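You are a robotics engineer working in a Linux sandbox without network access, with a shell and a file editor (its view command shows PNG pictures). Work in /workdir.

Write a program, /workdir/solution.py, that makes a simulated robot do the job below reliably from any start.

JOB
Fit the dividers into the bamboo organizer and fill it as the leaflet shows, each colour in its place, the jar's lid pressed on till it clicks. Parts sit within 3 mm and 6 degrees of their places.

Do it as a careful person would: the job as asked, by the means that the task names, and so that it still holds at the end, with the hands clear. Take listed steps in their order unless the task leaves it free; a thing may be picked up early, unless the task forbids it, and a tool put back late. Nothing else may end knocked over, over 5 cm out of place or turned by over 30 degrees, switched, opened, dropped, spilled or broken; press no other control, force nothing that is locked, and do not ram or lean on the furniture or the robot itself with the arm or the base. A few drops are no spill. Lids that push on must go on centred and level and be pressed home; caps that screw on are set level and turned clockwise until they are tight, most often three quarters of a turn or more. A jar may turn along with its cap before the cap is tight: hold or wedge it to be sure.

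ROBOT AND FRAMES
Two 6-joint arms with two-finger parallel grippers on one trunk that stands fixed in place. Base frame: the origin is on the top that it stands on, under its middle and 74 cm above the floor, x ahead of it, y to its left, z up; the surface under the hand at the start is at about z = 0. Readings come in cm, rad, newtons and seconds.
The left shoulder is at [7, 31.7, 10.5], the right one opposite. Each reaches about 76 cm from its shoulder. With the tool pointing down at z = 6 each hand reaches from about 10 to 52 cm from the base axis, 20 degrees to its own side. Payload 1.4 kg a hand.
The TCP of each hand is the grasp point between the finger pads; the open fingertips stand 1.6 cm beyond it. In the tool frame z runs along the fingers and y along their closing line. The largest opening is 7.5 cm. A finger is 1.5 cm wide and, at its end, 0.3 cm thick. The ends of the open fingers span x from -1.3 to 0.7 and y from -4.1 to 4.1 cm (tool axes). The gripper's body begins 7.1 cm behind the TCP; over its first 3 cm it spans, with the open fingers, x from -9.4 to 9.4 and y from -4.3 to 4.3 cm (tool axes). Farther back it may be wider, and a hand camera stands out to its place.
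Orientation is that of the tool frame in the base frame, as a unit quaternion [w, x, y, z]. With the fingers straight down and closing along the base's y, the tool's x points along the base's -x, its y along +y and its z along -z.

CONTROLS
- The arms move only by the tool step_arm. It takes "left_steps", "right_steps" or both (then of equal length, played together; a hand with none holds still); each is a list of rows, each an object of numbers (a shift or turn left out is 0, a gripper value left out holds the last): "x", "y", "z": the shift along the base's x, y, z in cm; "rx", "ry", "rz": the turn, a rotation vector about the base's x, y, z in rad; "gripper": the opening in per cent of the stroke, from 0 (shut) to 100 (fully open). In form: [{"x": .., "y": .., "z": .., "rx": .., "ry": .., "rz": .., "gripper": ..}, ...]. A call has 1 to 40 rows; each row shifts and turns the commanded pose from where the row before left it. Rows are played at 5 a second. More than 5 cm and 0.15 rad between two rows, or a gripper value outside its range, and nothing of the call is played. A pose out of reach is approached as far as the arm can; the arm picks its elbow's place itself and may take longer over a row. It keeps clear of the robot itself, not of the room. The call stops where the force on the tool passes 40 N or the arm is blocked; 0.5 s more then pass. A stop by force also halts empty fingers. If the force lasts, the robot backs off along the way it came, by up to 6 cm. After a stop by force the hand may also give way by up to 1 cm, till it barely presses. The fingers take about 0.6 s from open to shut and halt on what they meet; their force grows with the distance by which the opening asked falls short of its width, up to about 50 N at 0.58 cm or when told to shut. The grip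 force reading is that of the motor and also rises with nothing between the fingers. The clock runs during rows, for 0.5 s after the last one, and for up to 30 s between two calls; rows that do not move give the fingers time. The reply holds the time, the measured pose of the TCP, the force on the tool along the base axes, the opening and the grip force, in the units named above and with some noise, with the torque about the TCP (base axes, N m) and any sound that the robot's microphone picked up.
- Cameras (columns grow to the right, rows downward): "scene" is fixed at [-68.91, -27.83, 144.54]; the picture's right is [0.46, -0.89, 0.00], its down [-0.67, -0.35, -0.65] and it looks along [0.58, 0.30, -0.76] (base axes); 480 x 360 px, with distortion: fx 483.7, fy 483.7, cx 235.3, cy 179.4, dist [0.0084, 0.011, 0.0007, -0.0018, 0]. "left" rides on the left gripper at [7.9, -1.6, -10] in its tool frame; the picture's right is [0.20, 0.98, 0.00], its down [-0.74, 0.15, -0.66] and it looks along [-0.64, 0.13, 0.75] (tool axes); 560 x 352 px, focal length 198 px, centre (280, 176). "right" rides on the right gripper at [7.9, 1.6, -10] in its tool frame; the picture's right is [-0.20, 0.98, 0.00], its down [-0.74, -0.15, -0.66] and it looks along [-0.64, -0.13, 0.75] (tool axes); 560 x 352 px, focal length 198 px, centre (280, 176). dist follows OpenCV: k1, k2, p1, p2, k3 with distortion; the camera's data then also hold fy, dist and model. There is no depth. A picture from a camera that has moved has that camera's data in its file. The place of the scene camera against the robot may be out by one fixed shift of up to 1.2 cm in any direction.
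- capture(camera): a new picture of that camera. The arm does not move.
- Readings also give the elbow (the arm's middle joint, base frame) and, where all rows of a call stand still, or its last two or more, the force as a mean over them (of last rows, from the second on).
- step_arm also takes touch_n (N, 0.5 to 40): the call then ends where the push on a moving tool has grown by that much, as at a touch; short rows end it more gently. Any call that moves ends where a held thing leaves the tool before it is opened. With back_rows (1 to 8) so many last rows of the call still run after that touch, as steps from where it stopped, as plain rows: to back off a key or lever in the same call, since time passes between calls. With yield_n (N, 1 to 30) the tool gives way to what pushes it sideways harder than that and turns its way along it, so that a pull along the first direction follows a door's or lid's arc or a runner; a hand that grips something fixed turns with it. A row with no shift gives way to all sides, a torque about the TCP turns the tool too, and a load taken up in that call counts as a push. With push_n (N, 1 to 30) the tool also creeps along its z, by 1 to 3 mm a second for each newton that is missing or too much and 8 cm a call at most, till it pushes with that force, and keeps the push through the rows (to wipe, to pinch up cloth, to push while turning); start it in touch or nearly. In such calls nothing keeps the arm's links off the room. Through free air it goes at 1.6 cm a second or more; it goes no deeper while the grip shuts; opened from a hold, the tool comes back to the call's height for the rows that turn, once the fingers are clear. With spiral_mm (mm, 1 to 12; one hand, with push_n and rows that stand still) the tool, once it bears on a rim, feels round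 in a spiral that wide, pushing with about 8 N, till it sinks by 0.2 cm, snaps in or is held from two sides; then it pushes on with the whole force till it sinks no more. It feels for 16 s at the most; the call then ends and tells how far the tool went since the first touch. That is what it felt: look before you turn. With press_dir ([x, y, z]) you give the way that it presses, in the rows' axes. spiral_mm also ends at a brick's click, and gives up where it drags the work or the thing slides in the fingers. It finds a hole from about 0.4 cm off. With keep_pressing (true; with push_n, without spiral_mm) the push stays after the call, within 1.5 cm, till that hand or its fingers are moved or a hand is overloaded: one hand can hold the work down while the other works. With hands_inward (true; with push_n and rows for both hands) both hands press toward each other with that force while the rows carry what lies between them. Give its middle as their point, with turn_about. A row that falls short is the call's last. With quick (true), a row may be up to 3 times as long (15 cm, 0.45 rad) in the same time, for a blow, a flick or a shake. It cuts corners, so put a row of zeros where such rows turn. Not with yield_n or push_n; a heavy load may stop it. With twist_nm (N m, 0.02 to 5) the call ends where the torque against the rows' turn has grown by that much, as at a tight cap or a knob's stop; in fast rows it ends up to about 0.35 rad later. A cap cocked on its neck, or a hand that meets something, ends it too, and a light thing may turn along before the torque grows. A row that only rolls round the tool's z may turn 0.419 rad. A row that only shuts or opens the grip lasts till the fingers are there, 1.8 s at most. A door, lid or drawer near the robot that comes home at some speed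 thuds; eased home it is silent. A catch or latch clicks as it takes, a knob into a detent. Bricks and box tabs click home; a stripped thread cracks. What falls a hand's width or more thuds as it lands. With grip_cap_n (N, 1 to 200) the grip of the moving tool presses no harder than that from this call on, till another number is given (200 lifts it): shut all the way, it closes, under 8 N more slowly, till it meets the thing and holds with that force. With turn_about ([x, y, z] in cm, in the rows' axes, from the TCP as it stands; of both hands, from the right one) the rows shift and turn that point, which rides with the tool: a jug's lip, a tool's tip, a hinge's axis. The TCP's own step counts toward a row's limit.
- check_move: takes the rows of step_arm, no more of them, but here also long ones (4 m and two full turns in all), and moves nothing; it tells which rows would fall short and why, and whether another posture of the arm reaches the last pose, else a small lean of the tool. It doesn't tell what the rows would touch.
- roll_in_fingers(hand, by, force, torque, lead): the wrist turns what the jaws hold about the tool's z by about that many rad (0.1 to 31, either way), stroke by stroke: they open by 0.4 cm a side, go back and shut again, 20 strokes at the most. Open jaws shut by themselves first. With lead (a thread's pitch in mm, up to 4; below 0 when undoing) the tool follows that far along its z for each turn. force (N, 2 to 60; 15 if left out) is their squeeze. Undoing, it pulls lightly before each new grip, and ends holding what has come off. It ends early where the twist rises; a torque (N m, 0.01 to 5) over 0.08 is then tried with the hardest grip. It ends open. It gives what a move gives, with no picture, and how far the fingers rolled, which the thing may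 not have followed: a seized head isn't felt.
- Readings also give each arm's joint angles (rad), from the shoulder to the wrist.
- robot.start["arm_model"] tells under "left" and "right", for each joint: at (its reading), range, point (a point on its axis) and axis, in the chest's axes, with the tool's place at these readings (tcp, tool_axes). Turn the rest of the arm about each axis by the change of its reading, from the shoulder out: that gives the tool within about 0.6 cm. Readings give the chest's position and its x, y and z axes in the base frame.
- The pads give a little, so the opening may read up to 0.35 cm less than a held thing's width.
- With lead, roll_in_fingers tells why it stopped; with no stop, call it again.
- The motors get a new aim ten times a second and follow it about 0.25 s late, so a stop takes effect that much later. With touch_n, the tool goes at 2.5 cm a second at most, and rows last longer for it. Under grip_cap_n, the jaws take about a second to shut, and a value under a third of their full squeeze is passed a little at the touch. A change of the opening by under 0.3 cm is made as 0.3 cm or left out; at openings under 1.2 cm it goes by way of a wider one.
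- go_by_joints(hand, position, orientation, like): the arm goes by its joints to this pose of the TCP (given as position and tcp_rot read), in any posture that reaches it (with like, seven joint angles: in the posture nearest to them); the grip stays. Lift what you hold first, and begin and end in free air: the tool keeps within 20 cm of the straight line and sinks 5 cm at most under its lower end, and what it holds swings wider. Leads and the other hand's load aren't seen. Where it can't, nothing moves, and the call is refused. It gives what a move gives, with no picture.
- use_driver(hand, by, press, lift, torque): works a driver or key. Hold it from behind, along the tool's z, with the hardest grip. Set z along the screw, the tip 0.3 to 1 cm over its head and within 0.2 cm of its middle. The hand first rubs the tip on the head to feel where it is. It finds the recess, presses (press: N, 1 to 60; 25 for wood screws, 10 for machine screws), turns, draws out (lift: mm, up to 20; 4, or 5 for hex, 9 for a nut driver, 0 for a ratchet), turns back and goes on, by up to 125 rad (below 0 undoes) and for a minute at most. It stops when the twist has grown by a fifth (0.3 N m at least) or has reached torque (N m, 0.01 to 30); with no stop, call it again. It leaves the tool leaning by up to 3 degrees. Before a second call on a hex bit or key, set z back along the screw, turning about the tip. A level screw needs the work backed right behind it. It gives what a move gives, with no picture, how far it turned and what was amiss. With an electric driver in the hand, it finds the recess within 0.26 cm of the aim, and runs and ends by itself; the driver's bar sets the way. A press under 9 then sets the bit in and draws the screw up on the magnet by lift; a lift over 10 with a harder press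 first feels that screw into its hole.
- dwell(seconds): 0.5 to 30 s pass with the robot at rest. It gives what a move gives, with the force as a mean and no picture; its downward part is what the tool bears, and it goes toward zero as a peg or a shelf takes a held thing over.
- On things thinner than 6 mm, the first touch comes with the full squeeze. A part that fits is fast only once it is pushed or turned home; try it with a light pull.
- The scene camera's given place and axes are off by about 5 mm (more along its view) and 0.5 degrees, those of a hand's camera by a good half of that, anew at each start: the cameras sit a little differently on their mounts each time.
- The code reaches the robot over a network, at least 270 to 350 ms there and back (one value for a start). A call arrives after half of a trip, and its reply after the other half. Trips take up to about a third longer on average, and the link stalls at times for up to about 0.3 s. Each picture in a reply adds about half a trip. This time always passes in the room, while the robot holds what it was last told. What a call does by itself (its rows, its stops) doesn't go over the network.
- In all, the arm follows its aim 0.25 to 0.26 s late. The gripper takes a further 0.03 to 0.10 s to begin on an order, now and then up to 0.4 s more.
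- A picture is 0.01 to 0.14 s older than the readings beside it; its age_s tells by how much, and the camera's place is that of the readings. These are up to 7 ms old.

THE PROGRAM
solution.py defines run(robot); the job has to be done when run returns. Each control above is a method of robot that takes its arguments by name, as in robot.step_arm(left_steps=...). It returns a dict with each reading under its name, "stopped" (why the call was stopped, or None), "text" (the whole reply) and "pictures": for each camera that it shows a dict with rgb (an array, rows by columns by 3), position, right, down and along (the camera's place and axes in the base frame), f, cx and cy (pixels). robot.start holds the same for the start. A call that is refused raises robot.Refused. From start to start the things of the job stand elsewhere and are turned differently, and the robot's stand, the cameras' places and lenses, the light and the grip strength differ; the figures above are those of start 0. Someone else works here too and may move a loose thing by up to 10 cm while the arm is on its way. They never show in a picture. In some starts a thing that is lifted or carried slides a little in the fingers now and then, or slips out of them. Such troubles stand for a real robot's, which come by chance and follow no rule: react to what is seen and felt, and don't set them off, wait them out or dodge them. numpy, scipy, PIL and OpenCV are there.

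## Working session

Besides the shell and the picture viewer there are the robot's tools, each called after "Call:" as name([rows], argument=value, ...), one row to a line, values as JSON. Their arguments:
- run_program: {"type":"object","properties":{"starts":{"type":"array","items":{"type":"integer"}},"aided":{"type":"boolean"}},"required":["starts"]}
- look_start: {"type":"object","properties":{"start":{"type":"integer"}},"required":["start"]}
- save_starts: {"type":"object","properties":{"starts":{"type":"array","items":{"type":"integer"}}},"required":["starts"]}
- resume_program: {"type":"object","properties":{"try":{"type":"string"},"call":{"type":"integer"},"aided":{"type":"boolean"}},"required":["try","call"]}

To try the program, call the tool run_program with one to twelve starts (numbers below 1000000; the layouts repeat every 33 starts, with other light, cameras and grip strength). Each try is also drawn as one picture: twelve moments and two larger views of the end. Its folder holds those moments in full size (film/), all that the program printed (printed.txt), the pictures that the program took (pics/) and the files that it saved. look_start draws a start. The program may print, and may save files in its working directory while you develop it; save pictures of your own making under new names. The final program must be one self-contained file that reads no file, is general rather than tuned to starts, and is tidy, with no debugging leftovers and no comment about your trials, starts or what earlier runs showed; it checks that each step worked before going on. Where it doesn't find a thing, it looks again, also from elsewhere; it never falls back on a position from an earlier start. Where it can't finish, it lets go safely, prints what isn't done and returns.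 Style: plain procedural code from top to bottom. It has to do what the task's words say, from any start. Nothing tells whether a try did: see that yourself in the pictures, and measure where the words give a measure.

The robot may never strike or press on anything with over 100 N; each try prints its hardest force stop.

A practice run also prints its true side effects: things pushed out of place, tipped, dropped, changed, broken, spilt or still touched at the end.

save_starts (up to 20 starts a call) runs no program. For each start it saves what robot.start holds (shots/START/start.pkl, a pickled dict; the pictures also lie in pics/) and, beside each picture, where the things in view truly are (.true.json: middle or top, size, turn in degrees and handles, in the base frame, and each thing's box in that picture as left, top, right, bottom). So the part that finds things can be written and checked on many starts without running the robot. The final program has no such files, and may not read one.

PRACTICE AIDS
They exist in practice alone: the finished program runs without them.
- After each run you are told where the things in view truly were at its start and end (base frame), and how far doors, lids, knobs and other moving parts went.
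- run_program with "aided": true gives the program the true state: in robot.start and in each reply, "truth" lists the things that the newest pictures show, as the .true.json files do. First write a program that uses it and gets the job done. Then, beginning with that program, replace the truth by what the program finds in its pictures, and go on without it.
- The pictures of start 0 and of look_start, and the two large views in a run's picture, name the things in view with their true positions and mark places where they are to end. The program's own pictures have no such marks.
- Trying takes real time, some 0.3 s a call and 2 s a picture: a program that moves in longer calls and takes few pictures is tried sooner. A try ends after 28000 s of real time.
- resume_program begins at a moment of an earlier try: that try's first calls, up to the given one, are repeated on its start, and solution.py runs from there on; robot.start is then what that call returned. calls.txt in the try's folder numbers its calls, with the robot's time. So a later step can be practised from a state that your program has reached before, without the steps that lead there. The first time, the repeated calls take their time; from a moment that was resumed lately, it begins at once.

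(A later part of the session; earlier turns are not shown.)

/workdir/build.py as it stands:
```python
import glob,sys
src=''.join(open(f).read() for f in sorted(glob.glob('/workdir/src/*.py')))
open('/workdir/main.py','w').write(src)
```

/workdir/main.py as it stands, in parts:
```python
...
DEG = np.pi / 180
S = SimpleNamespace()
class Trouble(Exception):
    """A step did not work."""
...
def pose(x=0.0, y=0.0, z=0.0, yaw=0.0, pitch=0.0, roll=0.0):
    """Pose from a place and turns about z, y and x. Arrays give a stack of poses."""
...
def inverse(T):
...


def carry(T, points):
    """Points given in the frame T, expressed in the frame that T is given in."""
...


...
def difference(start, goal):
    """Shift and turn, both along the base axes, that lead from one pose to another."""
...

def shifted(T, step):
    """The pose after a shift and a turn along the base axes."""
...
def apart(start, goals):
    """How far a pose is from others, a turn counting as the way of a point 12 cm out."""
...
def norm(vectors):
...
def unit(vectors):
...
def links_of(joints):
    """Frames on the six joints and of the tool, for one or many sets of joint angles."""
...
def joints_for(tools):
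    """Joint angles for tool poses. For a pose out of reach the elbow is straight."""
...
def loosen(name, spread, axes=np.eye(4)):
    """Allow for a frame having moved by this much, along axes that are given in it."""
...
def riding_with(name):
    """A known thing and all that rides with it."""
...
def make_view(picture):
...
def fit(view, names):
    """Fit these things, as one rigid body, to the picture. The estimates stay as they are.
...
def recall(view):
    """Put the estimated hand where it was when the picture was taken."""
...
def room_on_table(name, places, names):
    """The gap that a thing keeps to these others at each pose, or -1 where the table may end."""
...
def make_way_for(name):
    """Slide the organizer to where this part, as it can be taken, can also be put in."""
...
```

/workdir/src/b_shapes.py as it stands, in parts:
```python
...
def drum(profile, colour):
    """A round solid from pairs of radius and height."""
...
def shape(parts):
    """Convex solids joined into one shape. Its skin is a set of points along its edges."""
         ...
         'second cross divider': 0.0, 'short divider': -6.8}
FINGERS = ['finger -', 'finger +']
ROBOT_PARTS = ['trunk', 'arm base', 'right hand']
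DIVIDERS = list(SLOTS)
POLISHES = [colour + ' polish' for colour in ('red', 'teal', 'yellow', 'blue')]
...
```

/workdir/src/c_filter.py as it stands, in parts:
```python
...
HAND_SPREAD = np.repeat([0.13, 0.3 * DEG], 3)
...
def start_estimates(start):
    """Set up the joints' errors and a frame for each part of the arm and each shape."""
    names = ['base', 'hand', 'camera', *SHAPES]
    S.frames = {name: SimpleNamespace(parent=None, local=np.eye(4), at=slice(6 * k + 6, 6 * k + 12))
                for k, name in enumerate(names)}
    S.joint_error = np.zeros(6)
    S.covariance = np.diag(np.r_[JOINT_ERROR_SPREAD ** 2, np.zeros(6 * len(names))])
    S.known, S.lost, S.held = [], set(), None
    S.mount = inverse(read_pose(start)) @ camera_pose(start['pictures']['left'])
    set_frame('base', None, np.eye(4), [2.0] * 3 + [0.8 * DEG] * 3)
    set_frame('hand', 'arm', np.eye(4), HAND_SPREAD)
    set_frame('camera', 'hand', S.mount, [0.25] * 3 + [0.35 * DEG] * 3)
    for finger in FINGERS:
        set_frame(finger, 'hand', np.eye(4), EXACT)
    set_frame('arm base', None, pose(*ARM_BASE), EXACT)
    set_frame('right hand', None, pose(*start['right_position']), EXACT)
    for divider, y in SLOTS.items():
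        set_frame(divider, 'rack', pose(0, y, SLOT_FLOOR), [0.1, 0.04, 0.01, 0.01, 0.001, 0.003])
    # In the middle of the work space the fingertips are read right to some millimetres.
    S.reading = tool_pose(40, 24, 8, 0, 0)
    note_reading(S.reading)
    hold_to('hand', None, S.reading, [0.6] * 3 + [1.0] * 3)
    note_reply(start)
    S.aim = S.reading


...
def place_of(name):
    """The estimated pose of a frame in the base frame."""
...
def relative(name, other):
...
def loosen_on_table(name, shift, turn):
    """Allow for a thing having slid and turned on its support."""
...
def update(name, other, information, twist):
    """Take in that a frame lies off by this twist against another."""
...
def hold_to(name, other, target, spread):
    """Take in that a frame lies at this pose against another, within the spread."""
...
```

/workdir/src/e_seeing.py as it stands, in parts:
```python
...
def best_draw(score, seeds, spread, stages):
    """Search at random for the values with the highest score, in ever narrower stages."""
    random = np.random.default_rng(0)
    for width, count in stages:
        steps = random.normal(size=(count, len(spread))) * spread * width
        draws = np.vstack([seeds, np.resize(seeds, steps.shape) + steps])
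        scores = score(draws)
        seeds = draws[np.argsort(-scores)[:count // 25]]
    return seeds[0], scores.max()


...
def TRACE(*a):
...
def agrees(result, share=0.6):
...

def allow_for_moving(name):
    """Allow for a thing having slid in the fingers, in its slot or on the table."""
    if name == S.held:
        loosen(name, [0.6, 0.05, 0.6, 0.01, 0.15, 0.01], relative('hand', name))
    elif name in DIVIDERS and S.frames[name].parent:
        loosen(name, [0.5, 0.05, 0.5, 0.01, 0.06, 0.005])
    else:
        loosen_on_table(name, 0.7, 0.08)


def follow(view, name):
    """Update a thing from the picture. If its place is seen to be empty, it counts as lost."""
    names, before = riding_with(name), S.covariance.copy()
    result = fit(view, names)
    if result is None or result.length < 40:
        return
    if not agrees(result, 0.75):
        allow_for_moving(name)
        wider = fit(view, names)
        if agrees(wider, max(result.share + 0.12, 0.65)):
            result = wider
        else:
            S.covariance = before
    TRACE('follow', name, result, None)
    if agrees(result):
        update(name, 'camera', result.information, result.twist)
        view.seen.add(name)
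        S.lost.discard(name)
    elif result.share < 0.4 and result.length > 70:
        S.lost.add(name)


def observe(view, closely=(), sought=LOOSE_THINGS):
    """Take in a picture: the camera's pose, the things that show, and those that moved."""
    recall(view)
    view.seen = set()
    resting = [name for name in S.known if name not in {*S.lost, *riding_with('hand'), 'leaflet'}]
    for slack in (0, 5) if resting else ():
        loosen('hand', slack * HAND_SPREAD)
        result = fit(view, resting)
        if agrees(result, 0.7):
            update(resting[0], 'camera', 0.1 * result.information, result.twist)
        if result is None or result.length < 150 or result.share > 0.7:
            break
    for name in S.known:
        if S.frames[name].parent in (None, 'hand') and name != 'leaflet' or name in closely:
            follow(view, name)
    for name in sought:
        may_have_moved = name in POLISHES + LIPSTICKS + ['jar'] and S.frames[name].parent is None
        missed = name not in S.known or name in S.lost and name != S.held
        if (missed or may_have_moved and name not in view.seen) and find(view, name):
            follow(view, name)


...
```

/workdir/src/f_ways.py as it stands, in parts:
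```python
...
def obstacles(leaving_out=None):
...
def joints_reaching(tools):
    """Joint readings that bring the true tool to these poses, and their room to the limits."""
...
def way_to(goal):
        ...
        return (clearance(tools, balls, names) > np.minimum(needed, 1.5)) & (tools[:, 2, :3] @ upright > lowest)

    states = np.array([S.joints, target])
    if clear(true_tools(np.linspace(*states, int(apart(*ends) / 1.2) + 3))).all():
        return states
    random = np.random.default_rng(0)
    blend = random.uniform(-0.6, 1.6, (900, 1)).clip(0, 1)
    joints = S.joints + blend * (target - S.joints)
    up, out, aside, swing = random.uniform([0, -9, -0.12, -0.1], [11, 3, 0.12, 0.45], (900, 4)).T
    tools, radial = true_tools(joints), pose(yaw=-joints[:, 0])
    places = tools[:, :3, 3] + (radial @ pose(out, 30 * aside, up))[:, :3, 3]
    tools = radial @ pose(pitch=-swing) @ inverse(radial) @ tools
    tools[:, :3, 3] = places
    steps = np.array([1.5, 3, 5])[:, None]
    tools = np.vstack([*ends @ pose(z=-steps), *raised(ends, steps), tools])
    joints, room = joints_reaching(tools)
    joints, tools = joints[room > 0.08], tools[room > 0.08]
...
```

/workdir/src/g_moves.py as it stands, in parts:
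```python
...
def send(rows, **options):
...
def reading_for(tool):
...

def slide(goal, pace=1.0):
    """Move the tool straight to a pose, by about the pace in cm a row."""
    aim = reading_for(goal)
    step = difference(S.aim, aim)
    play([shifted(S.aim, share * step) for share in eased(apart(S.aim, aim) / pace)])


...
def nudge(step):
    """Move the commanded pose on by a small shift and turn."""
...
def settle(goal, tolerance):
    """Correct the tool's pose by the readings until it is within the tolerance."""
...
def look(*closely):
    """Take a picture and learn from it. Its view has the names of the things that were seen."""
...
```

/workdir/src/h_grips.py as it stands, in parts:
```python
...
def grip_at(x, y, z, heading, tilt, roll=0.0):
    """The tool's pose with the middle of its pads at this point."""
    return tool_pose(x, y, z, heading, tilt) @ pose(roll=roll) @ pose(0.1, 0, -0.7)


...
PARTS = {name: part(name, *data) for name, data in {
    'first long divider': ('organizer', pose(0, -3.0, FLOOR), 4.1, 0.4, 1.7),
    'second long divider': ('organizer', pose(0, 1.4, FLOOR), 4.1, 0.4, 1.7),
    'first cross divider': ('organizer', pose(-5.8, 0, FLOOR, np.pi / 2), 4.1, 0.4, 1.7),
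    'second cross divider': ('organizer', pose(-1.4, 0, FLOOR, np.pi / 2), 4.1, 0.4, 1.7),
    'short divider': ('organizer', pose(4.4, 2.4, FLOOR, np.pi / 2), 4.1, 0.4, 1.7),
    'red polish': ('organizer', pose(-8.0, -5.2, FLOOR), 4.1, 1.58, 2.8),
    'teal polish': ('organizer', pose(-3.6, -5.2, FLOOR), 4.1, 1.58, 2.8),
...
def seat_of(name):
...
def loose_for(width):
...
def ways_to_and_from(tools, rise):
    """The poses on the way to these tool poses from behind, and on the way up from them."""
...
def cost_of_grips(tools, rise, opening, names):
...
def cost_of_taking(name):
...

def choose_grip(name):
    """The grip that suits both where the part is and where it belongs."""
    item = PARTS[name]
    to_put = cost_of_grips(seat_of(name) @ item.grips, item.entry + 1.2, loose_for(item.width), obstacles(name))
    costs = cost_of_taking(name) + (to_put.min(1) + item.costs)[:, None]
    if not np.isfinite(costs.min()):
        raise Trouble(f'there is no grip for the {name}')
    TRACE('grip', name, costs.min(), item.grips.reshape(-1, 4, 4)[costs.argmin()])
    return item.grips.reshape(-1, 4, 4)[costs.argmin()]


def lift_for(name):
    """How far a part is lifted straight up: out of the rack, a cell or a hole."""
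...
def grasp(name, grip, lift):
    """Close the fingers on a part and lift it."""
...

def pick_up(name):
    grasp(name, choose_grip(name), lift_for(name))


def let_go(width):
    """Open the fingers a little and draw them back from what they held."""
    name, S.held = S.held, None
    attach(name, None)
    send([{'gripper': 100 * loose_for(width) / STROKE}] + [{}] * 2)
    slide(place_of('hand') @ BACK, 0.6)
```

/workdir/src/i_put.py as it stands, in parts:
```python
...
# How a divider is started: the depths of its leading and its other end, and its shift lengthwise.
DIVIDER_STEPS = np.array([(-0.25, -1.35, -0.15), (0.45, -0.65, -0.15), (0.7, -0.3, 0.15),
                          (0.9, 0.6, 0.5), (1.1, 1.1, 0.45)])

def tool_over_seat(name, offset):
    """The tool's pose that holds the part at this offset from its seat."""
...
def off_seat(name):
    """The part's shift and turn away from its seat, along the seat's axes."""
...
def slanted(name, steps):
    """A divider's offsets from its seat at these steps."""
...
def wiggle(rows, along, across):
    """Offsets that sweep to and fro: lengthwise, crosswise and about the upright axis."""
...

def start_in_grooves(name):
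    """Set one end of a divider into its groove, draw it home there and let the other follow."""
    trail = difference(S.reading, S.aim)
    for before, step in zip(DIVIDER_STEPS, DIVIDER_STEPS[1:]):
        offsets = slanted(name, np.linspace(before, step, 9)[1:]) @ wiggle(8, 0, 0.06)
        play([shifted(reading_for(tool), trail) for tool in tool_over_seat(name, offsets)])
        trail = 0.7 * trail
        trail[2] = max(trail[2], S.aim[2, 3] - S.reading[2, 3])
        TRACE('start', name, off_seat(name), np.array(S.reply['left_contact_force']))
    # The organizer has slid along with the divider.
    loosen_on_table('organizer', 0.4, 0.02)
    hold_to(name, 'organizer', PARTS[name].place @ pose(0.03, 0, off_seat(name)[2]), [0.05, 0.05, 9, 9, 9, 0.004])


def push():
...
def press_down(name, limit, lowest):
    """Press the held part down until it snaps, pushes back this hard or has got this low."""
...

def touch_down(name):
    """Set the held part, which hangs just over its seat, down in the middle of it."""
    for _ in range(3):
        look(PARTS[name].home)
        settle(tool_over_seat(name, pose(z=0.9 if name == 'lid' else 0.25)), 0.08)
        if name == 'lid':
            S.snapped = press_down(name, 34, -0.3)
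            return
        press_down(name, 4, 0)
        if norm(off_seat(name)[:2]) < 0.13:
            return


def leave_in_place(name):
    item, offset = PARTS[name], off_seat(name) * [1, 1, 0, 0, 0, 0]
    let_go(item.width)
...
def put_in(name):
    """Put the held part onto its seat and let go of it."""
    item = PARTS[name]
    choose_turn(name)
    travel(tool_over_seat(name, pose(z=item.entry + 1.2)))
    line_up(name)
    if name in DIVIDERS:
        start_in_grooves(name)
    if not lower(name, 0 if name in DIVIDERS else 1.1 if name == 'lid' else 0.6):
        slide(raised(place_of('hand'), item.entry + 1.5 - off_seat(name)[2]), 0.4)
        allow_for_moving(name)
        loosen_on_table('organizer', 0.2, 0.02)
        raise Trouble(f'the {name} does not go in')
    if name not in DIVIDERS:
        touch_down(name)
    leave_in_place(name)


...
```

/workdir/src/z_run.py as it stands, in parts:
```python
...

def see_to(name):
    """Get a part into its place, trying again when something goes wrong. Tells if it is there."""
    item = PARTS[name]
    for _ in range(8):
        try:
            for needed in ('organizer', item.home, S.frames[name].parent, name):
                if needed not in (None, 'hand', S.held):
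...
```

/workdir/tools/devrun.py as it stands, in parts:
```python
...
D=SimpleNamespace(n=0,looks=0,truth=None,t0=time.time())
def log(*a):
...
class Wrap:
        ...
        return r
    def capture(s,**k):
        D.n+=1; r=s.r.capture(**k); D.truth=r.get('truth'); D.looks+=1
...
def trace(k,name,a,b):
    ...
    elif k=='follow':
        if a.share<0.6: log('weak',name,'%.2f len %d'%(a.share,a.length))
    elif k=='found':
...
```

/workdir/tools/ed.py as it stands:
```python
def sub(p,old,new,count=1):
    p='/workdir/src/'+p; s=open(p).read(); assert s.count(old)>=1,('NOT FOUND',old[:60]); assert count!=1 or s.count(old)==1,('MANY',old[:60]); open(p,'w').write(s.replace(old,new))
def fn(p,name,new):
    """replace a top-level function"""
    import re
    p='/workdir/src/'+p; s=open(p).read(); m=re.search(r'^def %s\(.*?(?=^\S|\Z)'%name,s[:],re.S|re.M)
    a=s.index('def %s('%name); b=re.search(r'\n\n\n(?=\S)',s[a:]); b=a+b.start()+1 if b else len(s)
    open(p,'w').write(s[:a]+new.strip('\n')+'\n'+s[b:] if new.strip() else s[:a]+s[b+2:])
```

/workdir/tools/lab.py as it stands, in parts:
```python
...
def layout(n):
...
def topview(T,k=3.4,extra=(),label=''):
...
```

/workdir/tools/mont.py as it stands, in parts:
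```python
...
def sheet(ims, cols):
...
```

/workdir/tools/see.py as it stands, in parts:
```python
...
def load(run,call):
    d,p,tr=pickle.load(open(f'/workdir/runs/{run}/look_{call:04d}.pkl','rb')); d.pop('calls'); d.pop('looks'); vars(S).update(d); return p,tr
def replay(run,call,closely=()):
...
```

```bash
cd /workdir/tools; export OMP_NUM_THREADS=1 OPENBLAS_NUM_THREADS=1; python3 - <<'E'
from ed import *
fn('b_shapes.py','polish_shape','''
def polish_shape(colour):
    return shape([drum([(1.6, 0), (1.65, 3.17), (0.82, 4.47)], colour),
                  drum([(0.87, 4.47), (0.75, 8)], colour)])
''')
E
cd ..; python3 build.py; cd tools; python3 inhand.py 018_start5 270 470 polish | awk '{printf "%s %s | %s %s %s| %s %s %s\n",$1,$5,$6,$7,$8,$(NF-3),$(NF-2),$(NF-1)}' | paste - - | cut -c1-150; for r in 1 11; do python3 inhand.py 018_start$r 400 900 'lips|jar|stand|lid' | cut -c1-60 | paste - -; done
```

```text
277 0 | 0.2 s 3.5| 4.0 s 5.9	279 1 | 2.5 s 6.7| | 1.4 s11.9
281 4 | 0.5 s 9.4| | 5.7 s11.9	283 4 | 0.1 s 9.4| | 6.9 s12.3
291 5 | 0.1 s 2.6| 7.6 s 6.1	311 0 | 0.9 s10.7 0.93| | 1.7 s12.5
313 9 | 2.0 s 3.3| | 11.5 s10.1	316 6 | 0.3 s 6.3| 8.7 s 9.4
319 6 | 0.2 s 6.1| | 8.2 s11.1	333 11 | 0.9 s-1.5 0.89| 8.0 s 4.6
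354 0 | 0.7 s11.8 0.96| | 0.9 s12.6	356 1 | 0.8 s10.3 0.98| | 0.2 s13.6
358 1 | 0.9 s11.3 0.94| | 0.3 s13.2	362 0 | 0.2 s12.8 1.00| | 0.2 s13.6
373 1 | 0.7 s 3.0| 1.8 s 4.7	395 0 | 0.1 s10.2 0.85| | 2.8 s12.1
397 1 | 1.7 s 6.8| | 3.7 s11.0	399 1 | 0.3 s 7.4| | 1.1 s10.0
400 1 | 0.2 s 7.9| 1.7 s 9.6	410 1 | 0.1 s 3.9| 0.4 s 2.7
415 0 | 0.0 s 1.9| 6.6 s 1.9	424 1 | 0.9 s 2.5| 0.8 s 3.0
445 1 | 1.8 s 2.0| 10.1 s 1.3	446 1 | 5.7 s 3.1| 13.9 s 2.9
453 7 | 1.4 s 1.0| 6.3 s 4.0	460 6 | 0.9 s 2.4| 8.1 s 4.5
490 stand true 0  0.0 s25.9 0.87 |  0.2 s29.3 0.87	492 stand true 2  0.5 s 7.7 0.76 |  1.6 s34.6 1.00
494 stand true 1  1.0 s10.0 0.94 |  1.5 s35.3 1.00	498 stand true 0  0.5 s35.5 1.00 |  0.5 s35.7 1.00
511 stand true 0  0.3 s26.1 1.00 |  0.7 s28.3 1.00	534 pink lip true 1  0.4 s 8.7 0.96 |  1.0 s 9.6 0.96
536 pink lip true 1  0.9 s 5.9 0.91 |  0.5 s 7.6 0.91	538 pink lip true 1  0.6 s 5.6 0.91 |  1.1 s 6.4 0.89
540 pink lip true 1  0.5 s 5.7 0.87 |  2.5 s 5.8 0.83	547 pink lip true 0  0.9 s 4.1 0.90 |  4.3 s 4.0 0.71
568 orange l true 0  0.4 s11.4 0.92 |  0.5 s11.3 0.92	570 orange l true 0  0.8 s 8.0 0.87 |  0.6 s 8.5 0.89
572 orange l true 1  0.4 s 6.6 0.87 |  0.2 s 7.9 0.90	576 orange l true 1  0.4 s 7.3 0.85 |  0.6 s 8.1 0.90
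584 orange l true 0  0.5 s 4.1 0.82 |  3.6 s 4.9 0.76	604 purple l true 0  0.5 s 8.7 0.91 |  0.6 s 9.6 0.98
606 purple l true 0  0.4 s 7.0 0.89 |  0.8 s 6.5 0.87	608 purple l true 1  0.5 s 8.2 0.96 |  7.0 s 7.8 0.92
611 purple l true 1  0.5 s 7.3 0.93 |  5.1 s 6.2 0.78	620 purple l true 0  0.3 s 3.5 0.91 |  9.1 s 1.1 0.71
639 jar true 0  0.3 s20.1 0.97 |  0.2 s21.3 0.98	641 jar true 0  0.7 s29.3 1.00 |  0.7 s30.4 1.00
643 jar true 0  0.5 s29.5 1.00 |  0.5 s29.8 1.00	647 jar true 0  0.1 s30.1 1.00 |  0.2 s30.8 1.00
655 jar true 0  0.1 s20.4 0.96 |  0.3 s22.9 0.98	679 lid true 0  0.8 s16.4 0.98 |  1.3 s17.5 0.98
681 lid true 1  0.5 s11.8 0.96 |  0.4 s12.8 0.96	683 lid true 1  0.1 s11.8 0.96 |  0.2 s12.3 0.96
686 lid true 1  0.2 s12.6 0.98 |  0.1 s13.1 0.98	690 lid true 1  0.1 s12.7 0.98 |  0.1 s13.3 0.98
481 stand true 0  0.2 s33.7 1.00 |  0.1 s35.4 1.00	483 stand true 1  0.6 s25.6 1.00 |  0.7 s26.5 1.00
485 stand true 1  0.7 s27.1 1.00 |  0.7 s26.9 1.00	488 stand true 0  0.2 s26.4 1.00 |  0.2 s26.3 1.00
496 stand true 0  0.3 s21.0 0.97 |  0.5 s23.7 0.98	516 pink lip true 0  0.8 s 7.3 0.91 |  1.4 s 8.6 0.92
518 pink lip true 1  0.2 s 6.9 0.92 |  1.3 s 6.6 0.91	520 pink lip true 1  0.3 s 4.6 0.87 |  2.8 s 5.6 0.88
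525 pink lip true 1  0.9 s 6.5 0.91 |  1.7 s 6.2 0.93	533 pink lip true 2  0.5 s 3.7 0.94 |  6.9 s 4.5 0.85
556 orange l true 0  0.6 s 9.6 0.91 |  0.6 s10.2 0.96	558 orange l true 1  0.8 s 5.1 0.77 |  0.6 s 6.5 0.85
560 orange l true 1  0.5 s 3.6 0.68 |  2.0 s 4.0 0.73	564 orange l true 1  0.7 s 4.9 0.78 |  0.9 s 4.4 0.76
570 orange l true 1  0.4 s 2.2 0.79 |  2.4 s 4.1 0.75	591 purple l true 1  0.6 s 7.7 0.96 |  0.6 s 8.9 0.94
593 purple l true 1  1.1 s 5.3 0.86 |  8.0 s 4.1 0.81	595 purple l true 1  0.6 s 3.9 0.82 |  0.7 s 3.3 0.74
599 purple l true 1  0.7 s 5.8 0.91 |  0.7 s 5.6 0.84	605 purple l true 1  0.9 s 0.6 0.68 |  7.2 s 2.9 0.71
627 jar true 0  0.2 s17.7 0.97 |  0.1 s20.2 1.00	629 jar true 1  0.7 s19.0 0.98 |  0.7 s20.3 0.97
632 jar true 0  0.5 s22.9 1.00 |  0.5 s22.6 1.00	635 jar true 0  0.3 s23.2 0.99 |  0.3 s23.8 1.00
647 jar true 0  0.6 s16.8 0.95 |  1.1 s17.4 0.97	670 lid true 0  0.9 s14.5 1.00 |  1.4 s15.4 1.00
672 lid true 1  0.8 s15.1 0.98 |  1.0 s16.5 0.98	675 lid true 2  0.8 s12.8 0.94 |  0.8 s13.5 0.96
677 lid true 2  1.1 s14.9 0.98 |  1.1 s15.0 0.98	683 lid true 2  1.0 s15.0 0.98 |  0.8 s15.5 0.98
```

```bash
cd /workdir/tools; export OMP_NUM_THREADS=1 OPENBLAS_NUM_THREADS=1; cat > slack.py <<'E'
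from see import *
M.TRACE=lambda *a:None
for run in sys.argv[1:]:
    su=[]
    for f in sorted(glob.glob(f'/workdir/runs/{run}/look_*')):
        c=int(f[-8:-4])
        if c>700: break
        p,tr=load(run,c)
        if not hasattr(S,'table_colour') or not S.known: continue
        v=make_view(p); recall(v); resting=[n for n in S.known if n not in {*S.lost,*riding_with('hand'),'leaflet'}]
        r=fit(v,resting)
        if r: su.append(r.surprise)
        if r and r.length>=150 and (r.share<=0.7 or r.surprise>25):
            loosen('hand',5*HAND_SPREAD); w=fit(v,resting)
            print(run,c,'len %d share %.2f su %.0f sc %.0f'%(r.length,r.share,r.surprise,r.score),'| %.2f su %.0f sc %.0f'%(w.share,w.surprise,w.score) if w else None,flush=True)
    print(run,len(su),np.percentile(su,[50,90,99]))
E
(python3 slack.py 018_start1 018_start11 018_start9 > ../v/s1.txt &) ; python3 slack.py 018_start6 018_start5 014_start0 > ../v/s2.txt; sleep 8; cat ../v/s1.txt ../v/s2.txt | head -70
```

```text
018_start1 301 len 1272 share 0.89 su 34 sc 139 | 0.89 su 0 sc 158
018_start1 611 len 1443 share 0.87 su 28 sc 161 | 0.88 su 0 sc 173
018_start1 175 [ 1.8  10.11 25.27]
018_start11 27 len 1008 share 0.58 su 5 sc -23 | 0.57 su 0 sc -21
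018_start11 31 len 849 share 0.19 su 7 sc -52 | 0.37 su 3 sc 4
018_start11 36 len 855 share 0.30 su 15 sc -38 | 0.89 su 3 sc 92
018_start11 44 len 801 share 0.56 su 1 sc 58 | 0.55 su 0 sc 56
018_start11 105 len 1128 share 0.69 su 3 sc 77 | 0.69 su 0 sc 78
018_start11 107 len 981 share 0.67 su 2 sc 79 | 0.66 su 0 sc 82
018_start11 108 len 993 share 0.66 su 0 sc 82 | 0.67 su 0 sc 82
018_start11 113 len 702 share 0.66 su 5 sc 74 | 0.66 su 0 sc 78
018_start11 157 len 1113 share 0.84 su 28 sc 97 | 0.84 su 0 sc 115
018_start11 329 len 825 share 0.66 su 3 sc 37 | 0.68 su 0 sc 40
018_start11 170 [ 1.78 10.32 24.11]
018_start9 67 len 1137 share 0.91 su 32 sc 151 | 0.92 su 0 sc 169
018_start9 91 len 864 share 0.81 su 62 sc 54 | 0.81 su 0 sc 84
018_start9 238 len 996 share 0.94 su 26 sc 111 | 0.95 su 0 sc 127
018_start9 659 len 582 share 0.70 su 1 sc 30 | 0.71 su 0 sc 29
018_start9 200 [ 1.56  7.01 26.17]
018_start6 27 len 507 share 0.30 su 7 sc -64 | 0.40 su 0 sc -52
018_start6 57 len 1413 share 0.79 su 61 sc 79 | 0.81 su 1 sc 117
018_start6 66 len 1047 share 0.63 su 1 sc 71 | 0.64 su 0 sc 72
018_start6 127 len 1209 share 0.86 su 36 sc 139 | 0.89 su 0 sc 160
018_start6 181 [ 1.82  7.3  23.31]
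018_start5 415 len 1296 share 0.91 su 29 sc 160 | 0.91 su 0 sc 175
018_start5 435 len 1578 share 0.84 su 41 sc 157 | 0.84 su 0 sc 180
018_start5 470 len 1746 share 0.91 su 26 sc 172 | 0.90 su 0 sc 184
018_start5 560 len 1692 share 0.30 su 16 sc -56 | 0.77 su 4 sc 119
018_start5 568 len 1656 share 0.32 su 17 sc -48 | 0.73 su 5 sc 116
018_start5 578 len 1761 share 0.87 su 54 sc 153 | 0.86 su 3 sc 175
018_start5 580 len 1620 share 0.85 su 46 sc 145 | 0.84 su 1 sc 172
018_start5 583 len 1017 share 0.60 su 17 sc 29 | 0.72 su 4 sc 47
018_start5 598 len 1341 share 0.39 su 31 sc -38 | 0.77 su 10 sc 101
018_start5 600 len 1371 share 0.87 su 45 sc 119 | 0.88 su 0 sc 145
018_start5 628 len 840 share 0.37 su 15 sc -19 | 0.88 su 9 sc 76
018_start5 642 len 1527 share 0.30 su 34 sc -54 | 0.90 su 8 sc 164
018_start5 657 len 1428 share 0.82 su 25 sc 146 | 0.81 su 0 sc 158
018_start5 675 len 669 share 0.66 su 16 sc 13 | 0.87 su 5 sc 76
018_start5 687 len 897 share 0.35 su 41 sc -39 | 0.90 su 6 sc 119
018_start5 168 [ 3.23 17.58 45.25]
014_start0 54 len 1170 share 0.93 su 28 sc 171 | 0.94 su 0 sc 188
014_start0 319 len 1377 share 0.94 su 32 sc 148 | 0.94 su 0 sc 171
014_start0 494 len 1434 share 0.92 su 26 sc 193 | 0.94 su 0 sc 211
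014_start0 150 [ 1.36  7.99 27.06]
```

```bash
cd /workdir/tools; export OMP_NUM_THREADS=1 OPENBLAS_NUM_THREADS=1; python3 - <<'E'
from ed import *
fn('e_seeing.py','allow_for_moving','''
def allow_for_moving(name):
    """Allow for a thing having slid in the fingers, in its slot or on the table."""
    if name == S.held:
        loosen(name, [0.4, 0.02, 0.4, 0.004, 0.07, 0.004], relative('hand', name) @ PADS)
    elif name in DIVIDERS and S.frames[name].parent:
        loosen(name, [0.5, 0.05, 0.5, 0.01, 0.06, 0.005])
    else:
        loosen_on_table(name, 0.7, 0.08)


def fit_if_moved(view, name, result):
    """A clearly better fit that allows for a thing having moved, or else the given one."""
    frame = S.frames[name]
    local, covariance = frame.local, S.covariance
    best, bar = (result, local, covariance), max(result.score + 2.4 if result else 0, 2.5)
    for swing in np.arange(-48, 49, 8) * DEG if name == S.held and not agrees(result, 0.7) else [0]:
        frame.local, S.covariance = PADS @ pose(pitch=swing) @ inverse(PADS) @ local, covariance.copy()
        allow_for_moving(name)
        wider = fit(view, riding_with(name))
        if agrees(wider, 0.65) and wider.score > bar:
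            if wider.surprise > 12 and name != S.held:
                loosen_on_table(name, 5, 0.5)
            best, bar = (wider, frame.local, S.covariance), wider.score
    result, frame.local, S.covariance = best
    return result
''')
fn('e_seeing.py','follow','''
def follow(view, name):
    """Update a thing from the picture. If its place is seen to be empty, it counts as lost."""
    result = fit(view, riding_with(name))
    if name == S.held or agrees(result, -1) and (result.share < 0.75 or result.surprise > 20):
        result = fit_if_moved(view, name, result)
    TRACE('follow', name, result, None)
    if agrees(result):
        update(name, 'camera', result.information, result.twist)
        view.seen.add(name)
        S.lost.discard(name)
    elif result and result.share < 0.4 and result.length > 70:
        S.lost.add(name)
''')
sub('e_seeing.py','''    for slack in (0, 5) if resting else ():
        loosen('hand', slack * HAND_SPREAD)
        result = fit(view, resting)
        if agrees(result, 0.7):
            update(resting[0], 'camera', 0.1 * result.information, result.twist)
        if result is None or result.length < 150 or result.share > 0.7:
            break
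''','''    result = fit(view, resting) if resting else None
    if agrees(result, 0.7) and result.surprise < 70:
        update(resting[0], 'camera', 0.1 * result.information, result.twist)
''')
sub('b_shapes.py','''FINGERS = ['finger -', 'finger +']
''','''FINGERS = ['finger -', 'finger +']
PADS = pose(-0.1, 0, 0.7)
''')
sub('h_grips.py','''@ pose(roll=roll) @ pose(0.1, 0, -0.7)''','''@ pose(roll=roll) @ inverse(PADS)''')
sub('c_filter.py','''    S.known, S.lost, S.held = [], set(), None
''','''    S.known, S.lost, S.held = [], set(), None
    S.tries, S.random = 0, np.random.default_rng(0)
''')
sub('f_ways.py','''    random = np.random.default_rng(0)
    blend = random.uniform''','''    blend = S.random.uniform''')
sub('f_ways.py','''swing = random.uniform''','''swing = S.random.uniform''')
fn('g_moves.py','play','''
def row_of(step):
    return dict(zip(('x', 'y', 'z', 'rx', 'ry', 'rz'), step.tolist()))


def play(aims):
    """Lead the commanded pose through these readings."""
    rows = []
    for step in map(difference, [S.aim, *aims], aims):
        count = int(max(norm(step[:3]) / 4.5, norm(step[3:]) / 0.14)) + 1
        rows += [row_of(step / count)] * count
    S.aim = aims[-1]
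    for first in range(0, len(rows), 40):
        send(rows[first:first + 40])
''')
sub('g_moves.py','''def slide(goal''','''def clear_of_body(tools):
    """Ask the robot if it keeps clear of itself at these poses, with a little to spare."""
    tools = pose(*0.4 * unit([3, 22] - tools[0, :2, 3])) @ tools
    joints = joints_reaching(tools)[0]
    aims = links_of(np.vstack([np.linspace(joints_for(S.aim), joints[0], 9), joints[1:]]))[-1]
    rows = [row_of(step) for step in map(difference, aims, aims[1:])]
    return 'would meet' not in S.robot.check_move(left_steps=rows)['text']


def slide(goal''')
fn('h_grips.py','choose_grip','''
def cheapest_grip(name, grips, costs):
    """The cheapest grip on a part that the robot allows. Chance varies it from try to try."""
    grips, costs = grips.reshape(-1, 4, 4), costs.ravel() + S.random.uniform(0, S.tries, costs.size)
    for _ in range(15):
        if not np.isfinite(costs.min()):
            break
        grip = grips[costs.argmin()]
        if clear_of_body(ways_to_and_from(place_of(name) @ grip, lift_for(name))):
            TRACE('grip', name, costs.min(), grip)
            return grip
        costs[apart(grip, grips) < 3.5] = np.inf
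    raise Trouble(f'there is no grip for the {name}')


def choose_grip(name):
    """The grip that suits both where the part is and where it belongs."""
    item = PARTS[name]
    to_put = cost_of_grips(seat_of(name) @ item.grips, item.entry + 1.2, loose_for(item.width), obstacles(name))
    return cheapest_grip(name, item.grips, cost_of_taking(name) + (to_put.min(1) + item.costs)[:, None])
''')
fn('h_grips.py','pick_up','')
sub('h_grips.py',"4.1, 1.58, 2.8)","4.1, 1.7, 2.8)",0)
sub('i_put.py','''DIVIDER_STEPS = np.array([(-0.25, -1.35, -0.15), (0.45, -0.65, -0.15), (0.7, -0.3, 0.15),
                          (0.9, 0.6, 0.5), (1.1, 1.1, 0.45)])''','''DIVIDER_STEPS = np.array([(-0.25, -1.75, -0.4), (0.55, -0.95, -0.4), (0.65, -0.85, 0.25),
                          (0.9, 0.6, 0.6), (1.1, 1.1, 0.55)])''')
fn('i_put.py','start_in_grooves','''
def start_in_grooves(name):
    """Lower one end of a divider short of its wall, feel it into its groove and let the other follow."""
    trail = difference(S.reading, S.aim)
    for before, step, rows, across in zip(DIVIDER_STEPS, DIVIDER_STEPS[1:], (6, 26, 10, 6), (0.04, 0.2, 0.06, 0.06)):
        offsets = slanted(name, np.linspace(before, step, rows + 1)[1:]) @ wiggle(rows, 0, across)
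        play([shifted(reading_for(tool), trail) for tool in tool_over_seat(name, offsets)])
        trail = 0.7 * trail
        trail[2] = max(trail[2], S.aim[2, 3] - S.reading[2, 3])
        TRACE('start', name, off_seat(name), np.array(S.reply['left_contact_force']))
    # The organizer has slid along with the divider.
    loosen_on_table('organizer', 0.4, 0.02)
    hold_to(name, 'organizer', PARTS[name].place @ pose(0.03, 0, off_seat(name)[2]), [0.05, 0.05, 9, 9, 9, 0.004])
''')
fn('i_put.py','touch_down','''
def touch_down(name):
    """Set the held part, which hangs just over its seat, down in the middle of it."""
    for again in range(3):
        if again:
            nudge(np.array([0, 0, 0.45, 0, 0, 0]))
        look(PARTS[name].home)
        settle(tool_over_seat(name, pose(z=0.9 if name == 'lid' else 0.45)), 0.08)
        if name == 'lid':
            S.snapped = press_down(name, 34, -0.3)
            return
        press_down(name, 3, 0.1)
        if norm(off_seat(name)[:2]) < 0.13:
            return
''')
sub('i_put.py','''1.1 if name == 'lid' else 0.6):''','''1.1 if name == 'lid' else 0.7):''')
sub('i_put.py','''    if not np.isfinite(costs.min()):
        raise Trouble(f'there is no grip for the {name}')
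    grasp(name, item.grips.reshape(-1, 4, 4)[costs.argmin()], 0.4)
''','''    grasp(name, cheapest_grip(name, item.grips, costs), 0.5)
''')
sub('z_run.py','''    for _ in range(8):
        try:''','''    for S.tries in range(8):
        try:''')
sub('z_run.py','''                    try:
                        choose_grip(name)
                    except Trouble:
                        make_way_for(name)
                    pick_up(name)
''','''                    pick_up(name)
''')
sub('z_run.py','''def see_to(name):''','''def pick_up(name):
    try:
        grip = choose_grip(name)
    except Trouble:
        make_way_for(name)
        grip = choose_grip(name)
    grasp(name, grip, lift_for(name))


def see_to(name):''')
E
python3 - <<'E'
import re
p='/workdir/tools/devrun.py'; s=open(p).read()
s=s.replace("    def capture(s,**k):","    def check_move(s,**k):\n        D.n+=1; r=s.r.check_move(**k)\n        if 'every row' not in r['text']: log('check',r['text'][:90])\n        return r\n    def capture(s,**k):")
s=s.replace("if a.share<0.6:","if a and a.share<0.6:")
open(p,'w').write(s)
p='/workdir/tools/see.py'; s=open(p).read()
s=s.replace("vars(S).update(d); return p,tr","vars(S).update({'tries':0,'random':np.random.default_rng(0)}|d); return p,tr")
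open(p,'w').write(s)
E
cd ..; python3 build.py; grep -vE "weak|lower|press|start " runs/018_start19/log.txt | cut -c1-140 | head -40
```

```text
  18 flip [278.28 299.62]
  22 flip [387.8  505.59]
  32 missing ['lid']
  32 SNAP survey
  32 way organizer 0.0 r54 az-33 h33 -> r54 az-33 h33
  32 way rack 449.06611598893 r76 az-16 h-14 -> r59 az-11 h-3
  32 handle rack [29.   29.    6.52] [ 6.64 -1.7   4.19] tilt 56
  43 closed rack 3.2 8.3
  47 way rack 7.933499769913378 r59 az-11 h-3 -> r58 az-11 h-3
  47 SNAP arranged
  47 grip first long divider cost 1.7 [ 0.46 -0.    3.77] tilt 32
  47 grip first long divider cost 1.7 [ 0.46 -0.    3.77] tilt 32
  58 closed first long divider 0.35 31.8
  72 over first long divider [-0.09 -0.    4.9  -0.04  2.94 -0.01] None
  87 SITS first long divider [ 0.07 -0.    0.07  0.88  0.1   0.15] 
  87 RESULT first long divider True
  87 SNAP first_long_divider
  87 grip second long divider cost 1.8 [ 0.46 -0.    3.77] tilt 32
  87 grip second long divider cost 1.8 [ 0.46 -0.    3.77] tilt 32
  99 closed second long divider 0.35 28.8
 112 over second long divider [-0.15  0.04  4.99  0.16  3.01 -0.03] None
 127 SITS second long divider [-0.03  0.03 -0.    0.56 -0.15 -0.1 ] 
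 127 RESULT second long divider True
 127 SNAP second_long_divider
 127 way organizer 0.0 r53 az-33 h34 -> r53 az-33 h34
 127 TROUBLE first cross divider there is no grip for the first cross divider at ['pick_up', 'choose_grip']
 129 way organizer 0.0 r53 az-33 h34 -> r53 az-33 h34
 129 TROUBLE first cross divider there is no grip for the first cross divider at ['pick_up', 'choose_grip']
 131 way organizer 0.0 r53 az-33 h34 -> r53 az-33 h34
 131 TROUBLE first cross divider there is no grip for the first cross divider at ['pick_up', 'choose_grip']
 133 way organizer 0.0 r53 az-33 h34 -> r53 az-33 h34
 133 TROUBLE first cross divider there is no grip for the first cross divider at ['pick_up', 'choose_grip']
 135 way organizer 0.0 r53 az-33 h34 -> r53 az-33 h34
 135 TROUBLE first cross divider there is no grip for the first cross divider at ['pick_up', 'choose_grip']
 137 way organizer 0.0 r53 az-33 h34 -> r53 az-33 h34
 137 TROUBLE first cross divider there is no grip for the first cross divider at ['pick_up', 'choose_grip']
 139 way organizer 0.0 r53 az-33 h34 -> r53 az-33 h34
 139 TROUBLE first cross divider there is no grip for the first cross divider at ['pick_up', 'choose_grip']
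 141 way organizer 0.0 r53 az-33 h34 -> r53 az-33 h34
 141 TROUBLE first cross divider there is no grip for the first cross divider at ['pick_up', 'choose_grip']
```

```bash
cd /workdir/tools; export OMP_NUM_THREADS=1 OPENBLAS_NUM_THREADS=1; cat > top.py <<'E'
"""top.py run snap|call ...: estimated layout (filled) with the true one (outlines)"""
from see import *
ims=[]
for run,tag in zip(sys.argv[1::2],sys.argv[2::2]):
    if tag.isdigit(): p,tr=load(run,int(tag))
    else: d=pickle.load(open(f'/workdir/runs/{run}/snap_{tag}.pkl','rb')); vars(S).update(d)
    _,T=layout(int(run.split('start')[1])%33); ex=[(cv2.convexHull(np.float32(carry(X,SHAPES[n].corners)[:,:2]))[:,0],(0,255,255)) for n,X in T.items()]
    ims.append(topview({n:place_of(n) for n in S.known},k=5,extra=ex,label=run[4:]+' '+tag))
    if 'organizer' in S.known and hasattr(S,'table'):
        P=place_of('organizer')[None]; print({n:round(room_on_table('organizer',P,[n])[0],2) for n in obstacles('organizer') if room_on_table('organizer',P,[n])[0]<2})
cv2.imwrite('/workdir/v/a.png',sheet(ims,3))
E
python3 top.py 018_start19 survey 018_start5 survey 018_start2 survey
```

```text
{'leaflet': np.float64(-2.35), 'stand': np.float64(1.35), 'red polish': np.float64(1.35), 'teal polish': np.float64(1.35), 'yellow polish': np.float64(1.35), 'orange lipstick': np.float64(1.35), 'purple lipstick': np.float64(1.35), 'pink lipstick': np.float64(1.35), 'jar': np.float64(1.35), 'blue polish': np.float64(1.35), 'rack': np.float64(1.35), 'first long divider': np.float64(1.35), 'second long divider': np.float64(1.35), 'first cross divider': np.float64(1.35), 'second cross divider': np.float64(1.35), 'short divider': np.float64(1.35), 'trunk': np.float64(1.35), 'arm base': np.float64(1.35), 'right hand': np.float64(1.35)}
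{'leaflet': np.float64(1.35), 'stand': np.float64(1.35), 'jar': np.float64(1.35), 'red polish': np.float64(1.35), 'teal polish': np.float64(1.35), 'yellow polish': np.float64(1.35), 'pink lipstick': np.float64(1.35), 'orange lipstick': np.float64(1.35), 'purple lipstick': np.float64(1.35), 'rack': np.float64(1.35), 'first long divider': np.float64(1.35), 'second long divider': np.float64(1.35), 'first cross divider': np.float64(1.35), 'second cross divider': np.float64(1.35), 'short divider': np.float64(1.35), 'lid': np.float64(1.35), 'blue polish': np.float64(1.35), 'trunk': np.float64(1.35), 'arm base': np.float64(1.35), 'right hand': np.float64(1.35)}
{'leaflet': np.float64(1.35), 'red polish': np.float64(1.35), 'teal polish': np.float64(1.35), 'pink lipstick': np.float64(1.35), 'orange lipstick': np.float64(1.35), 'purple lipstick': np.float64(1.35), 'rack': np.float64(1.35), 'first long divider': np.float64(1.35), 'second long divider': np.float64(1.35), 'first cross divider': np.float64(1.35), 'second cross divider': np.float64(1.35), 'short divider': np.float64(1.35), 'jar': np.float64(1.35), 'lid': np.float64(1.35), 'yellow polish': np.float64(1.35), 'blue polish': np.float64(1.35), 'stand': np.float64(1.35), 'trunk': np.float64(1.35), 'arm base': np.float64(1.35), 'right hand': np.float64(1.35)}
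```

View /workdir/v/a.png

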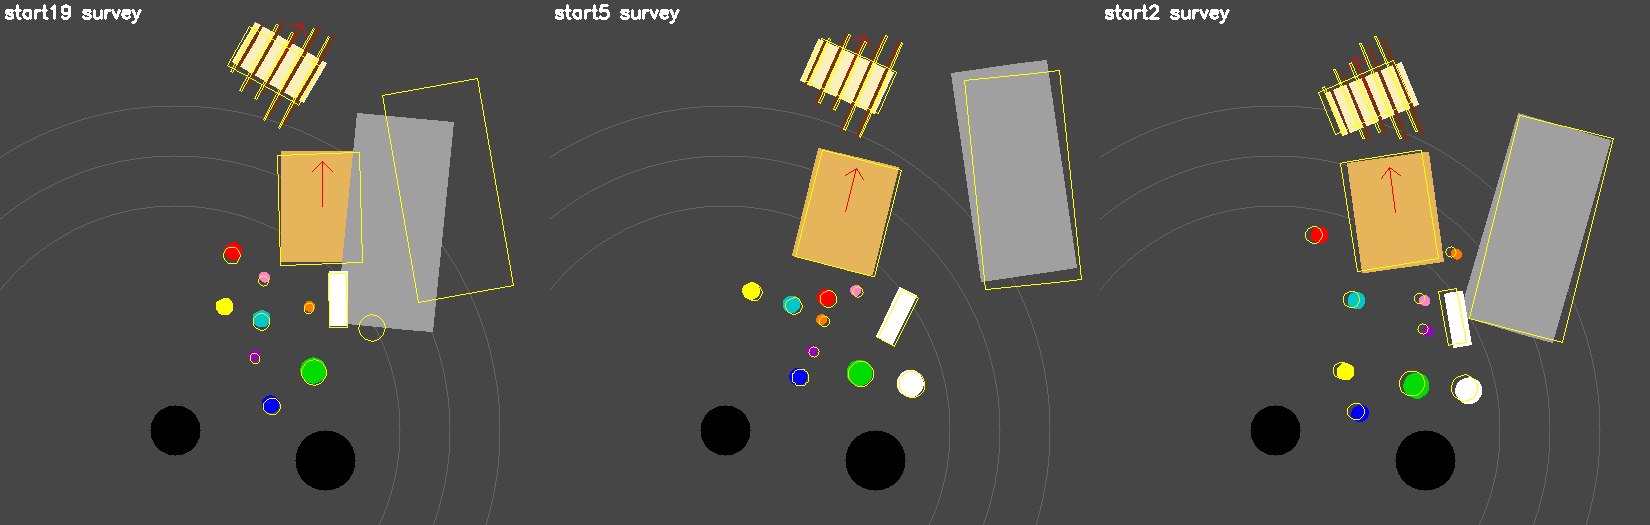

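```bash
cd /workdir/tools; export OMP_NUM_THREADS=1 OPENBLAS_NUM_THREADS=1; python3 - <<'E'
from see import *
ims=[]
for c in (4,8,10,12,20,22,26,28):
    p,tr=load('018_start19',c); im=p['rgb'][:230,:,::-1].copy()[::-1,::-1].copy(); cv2.putText(im,str(c),(3,14),0,.5,(0,0,255),2); ims.append(im)
ims.append(cv2.resize(cv2.imread(glob.glob('../shots/19/pics/*scene.png')[0])[20:217],(560,230)))
cv2.imwrite('../v/a.png',sheet(ims,3))
E
```

```text
(no output)
```

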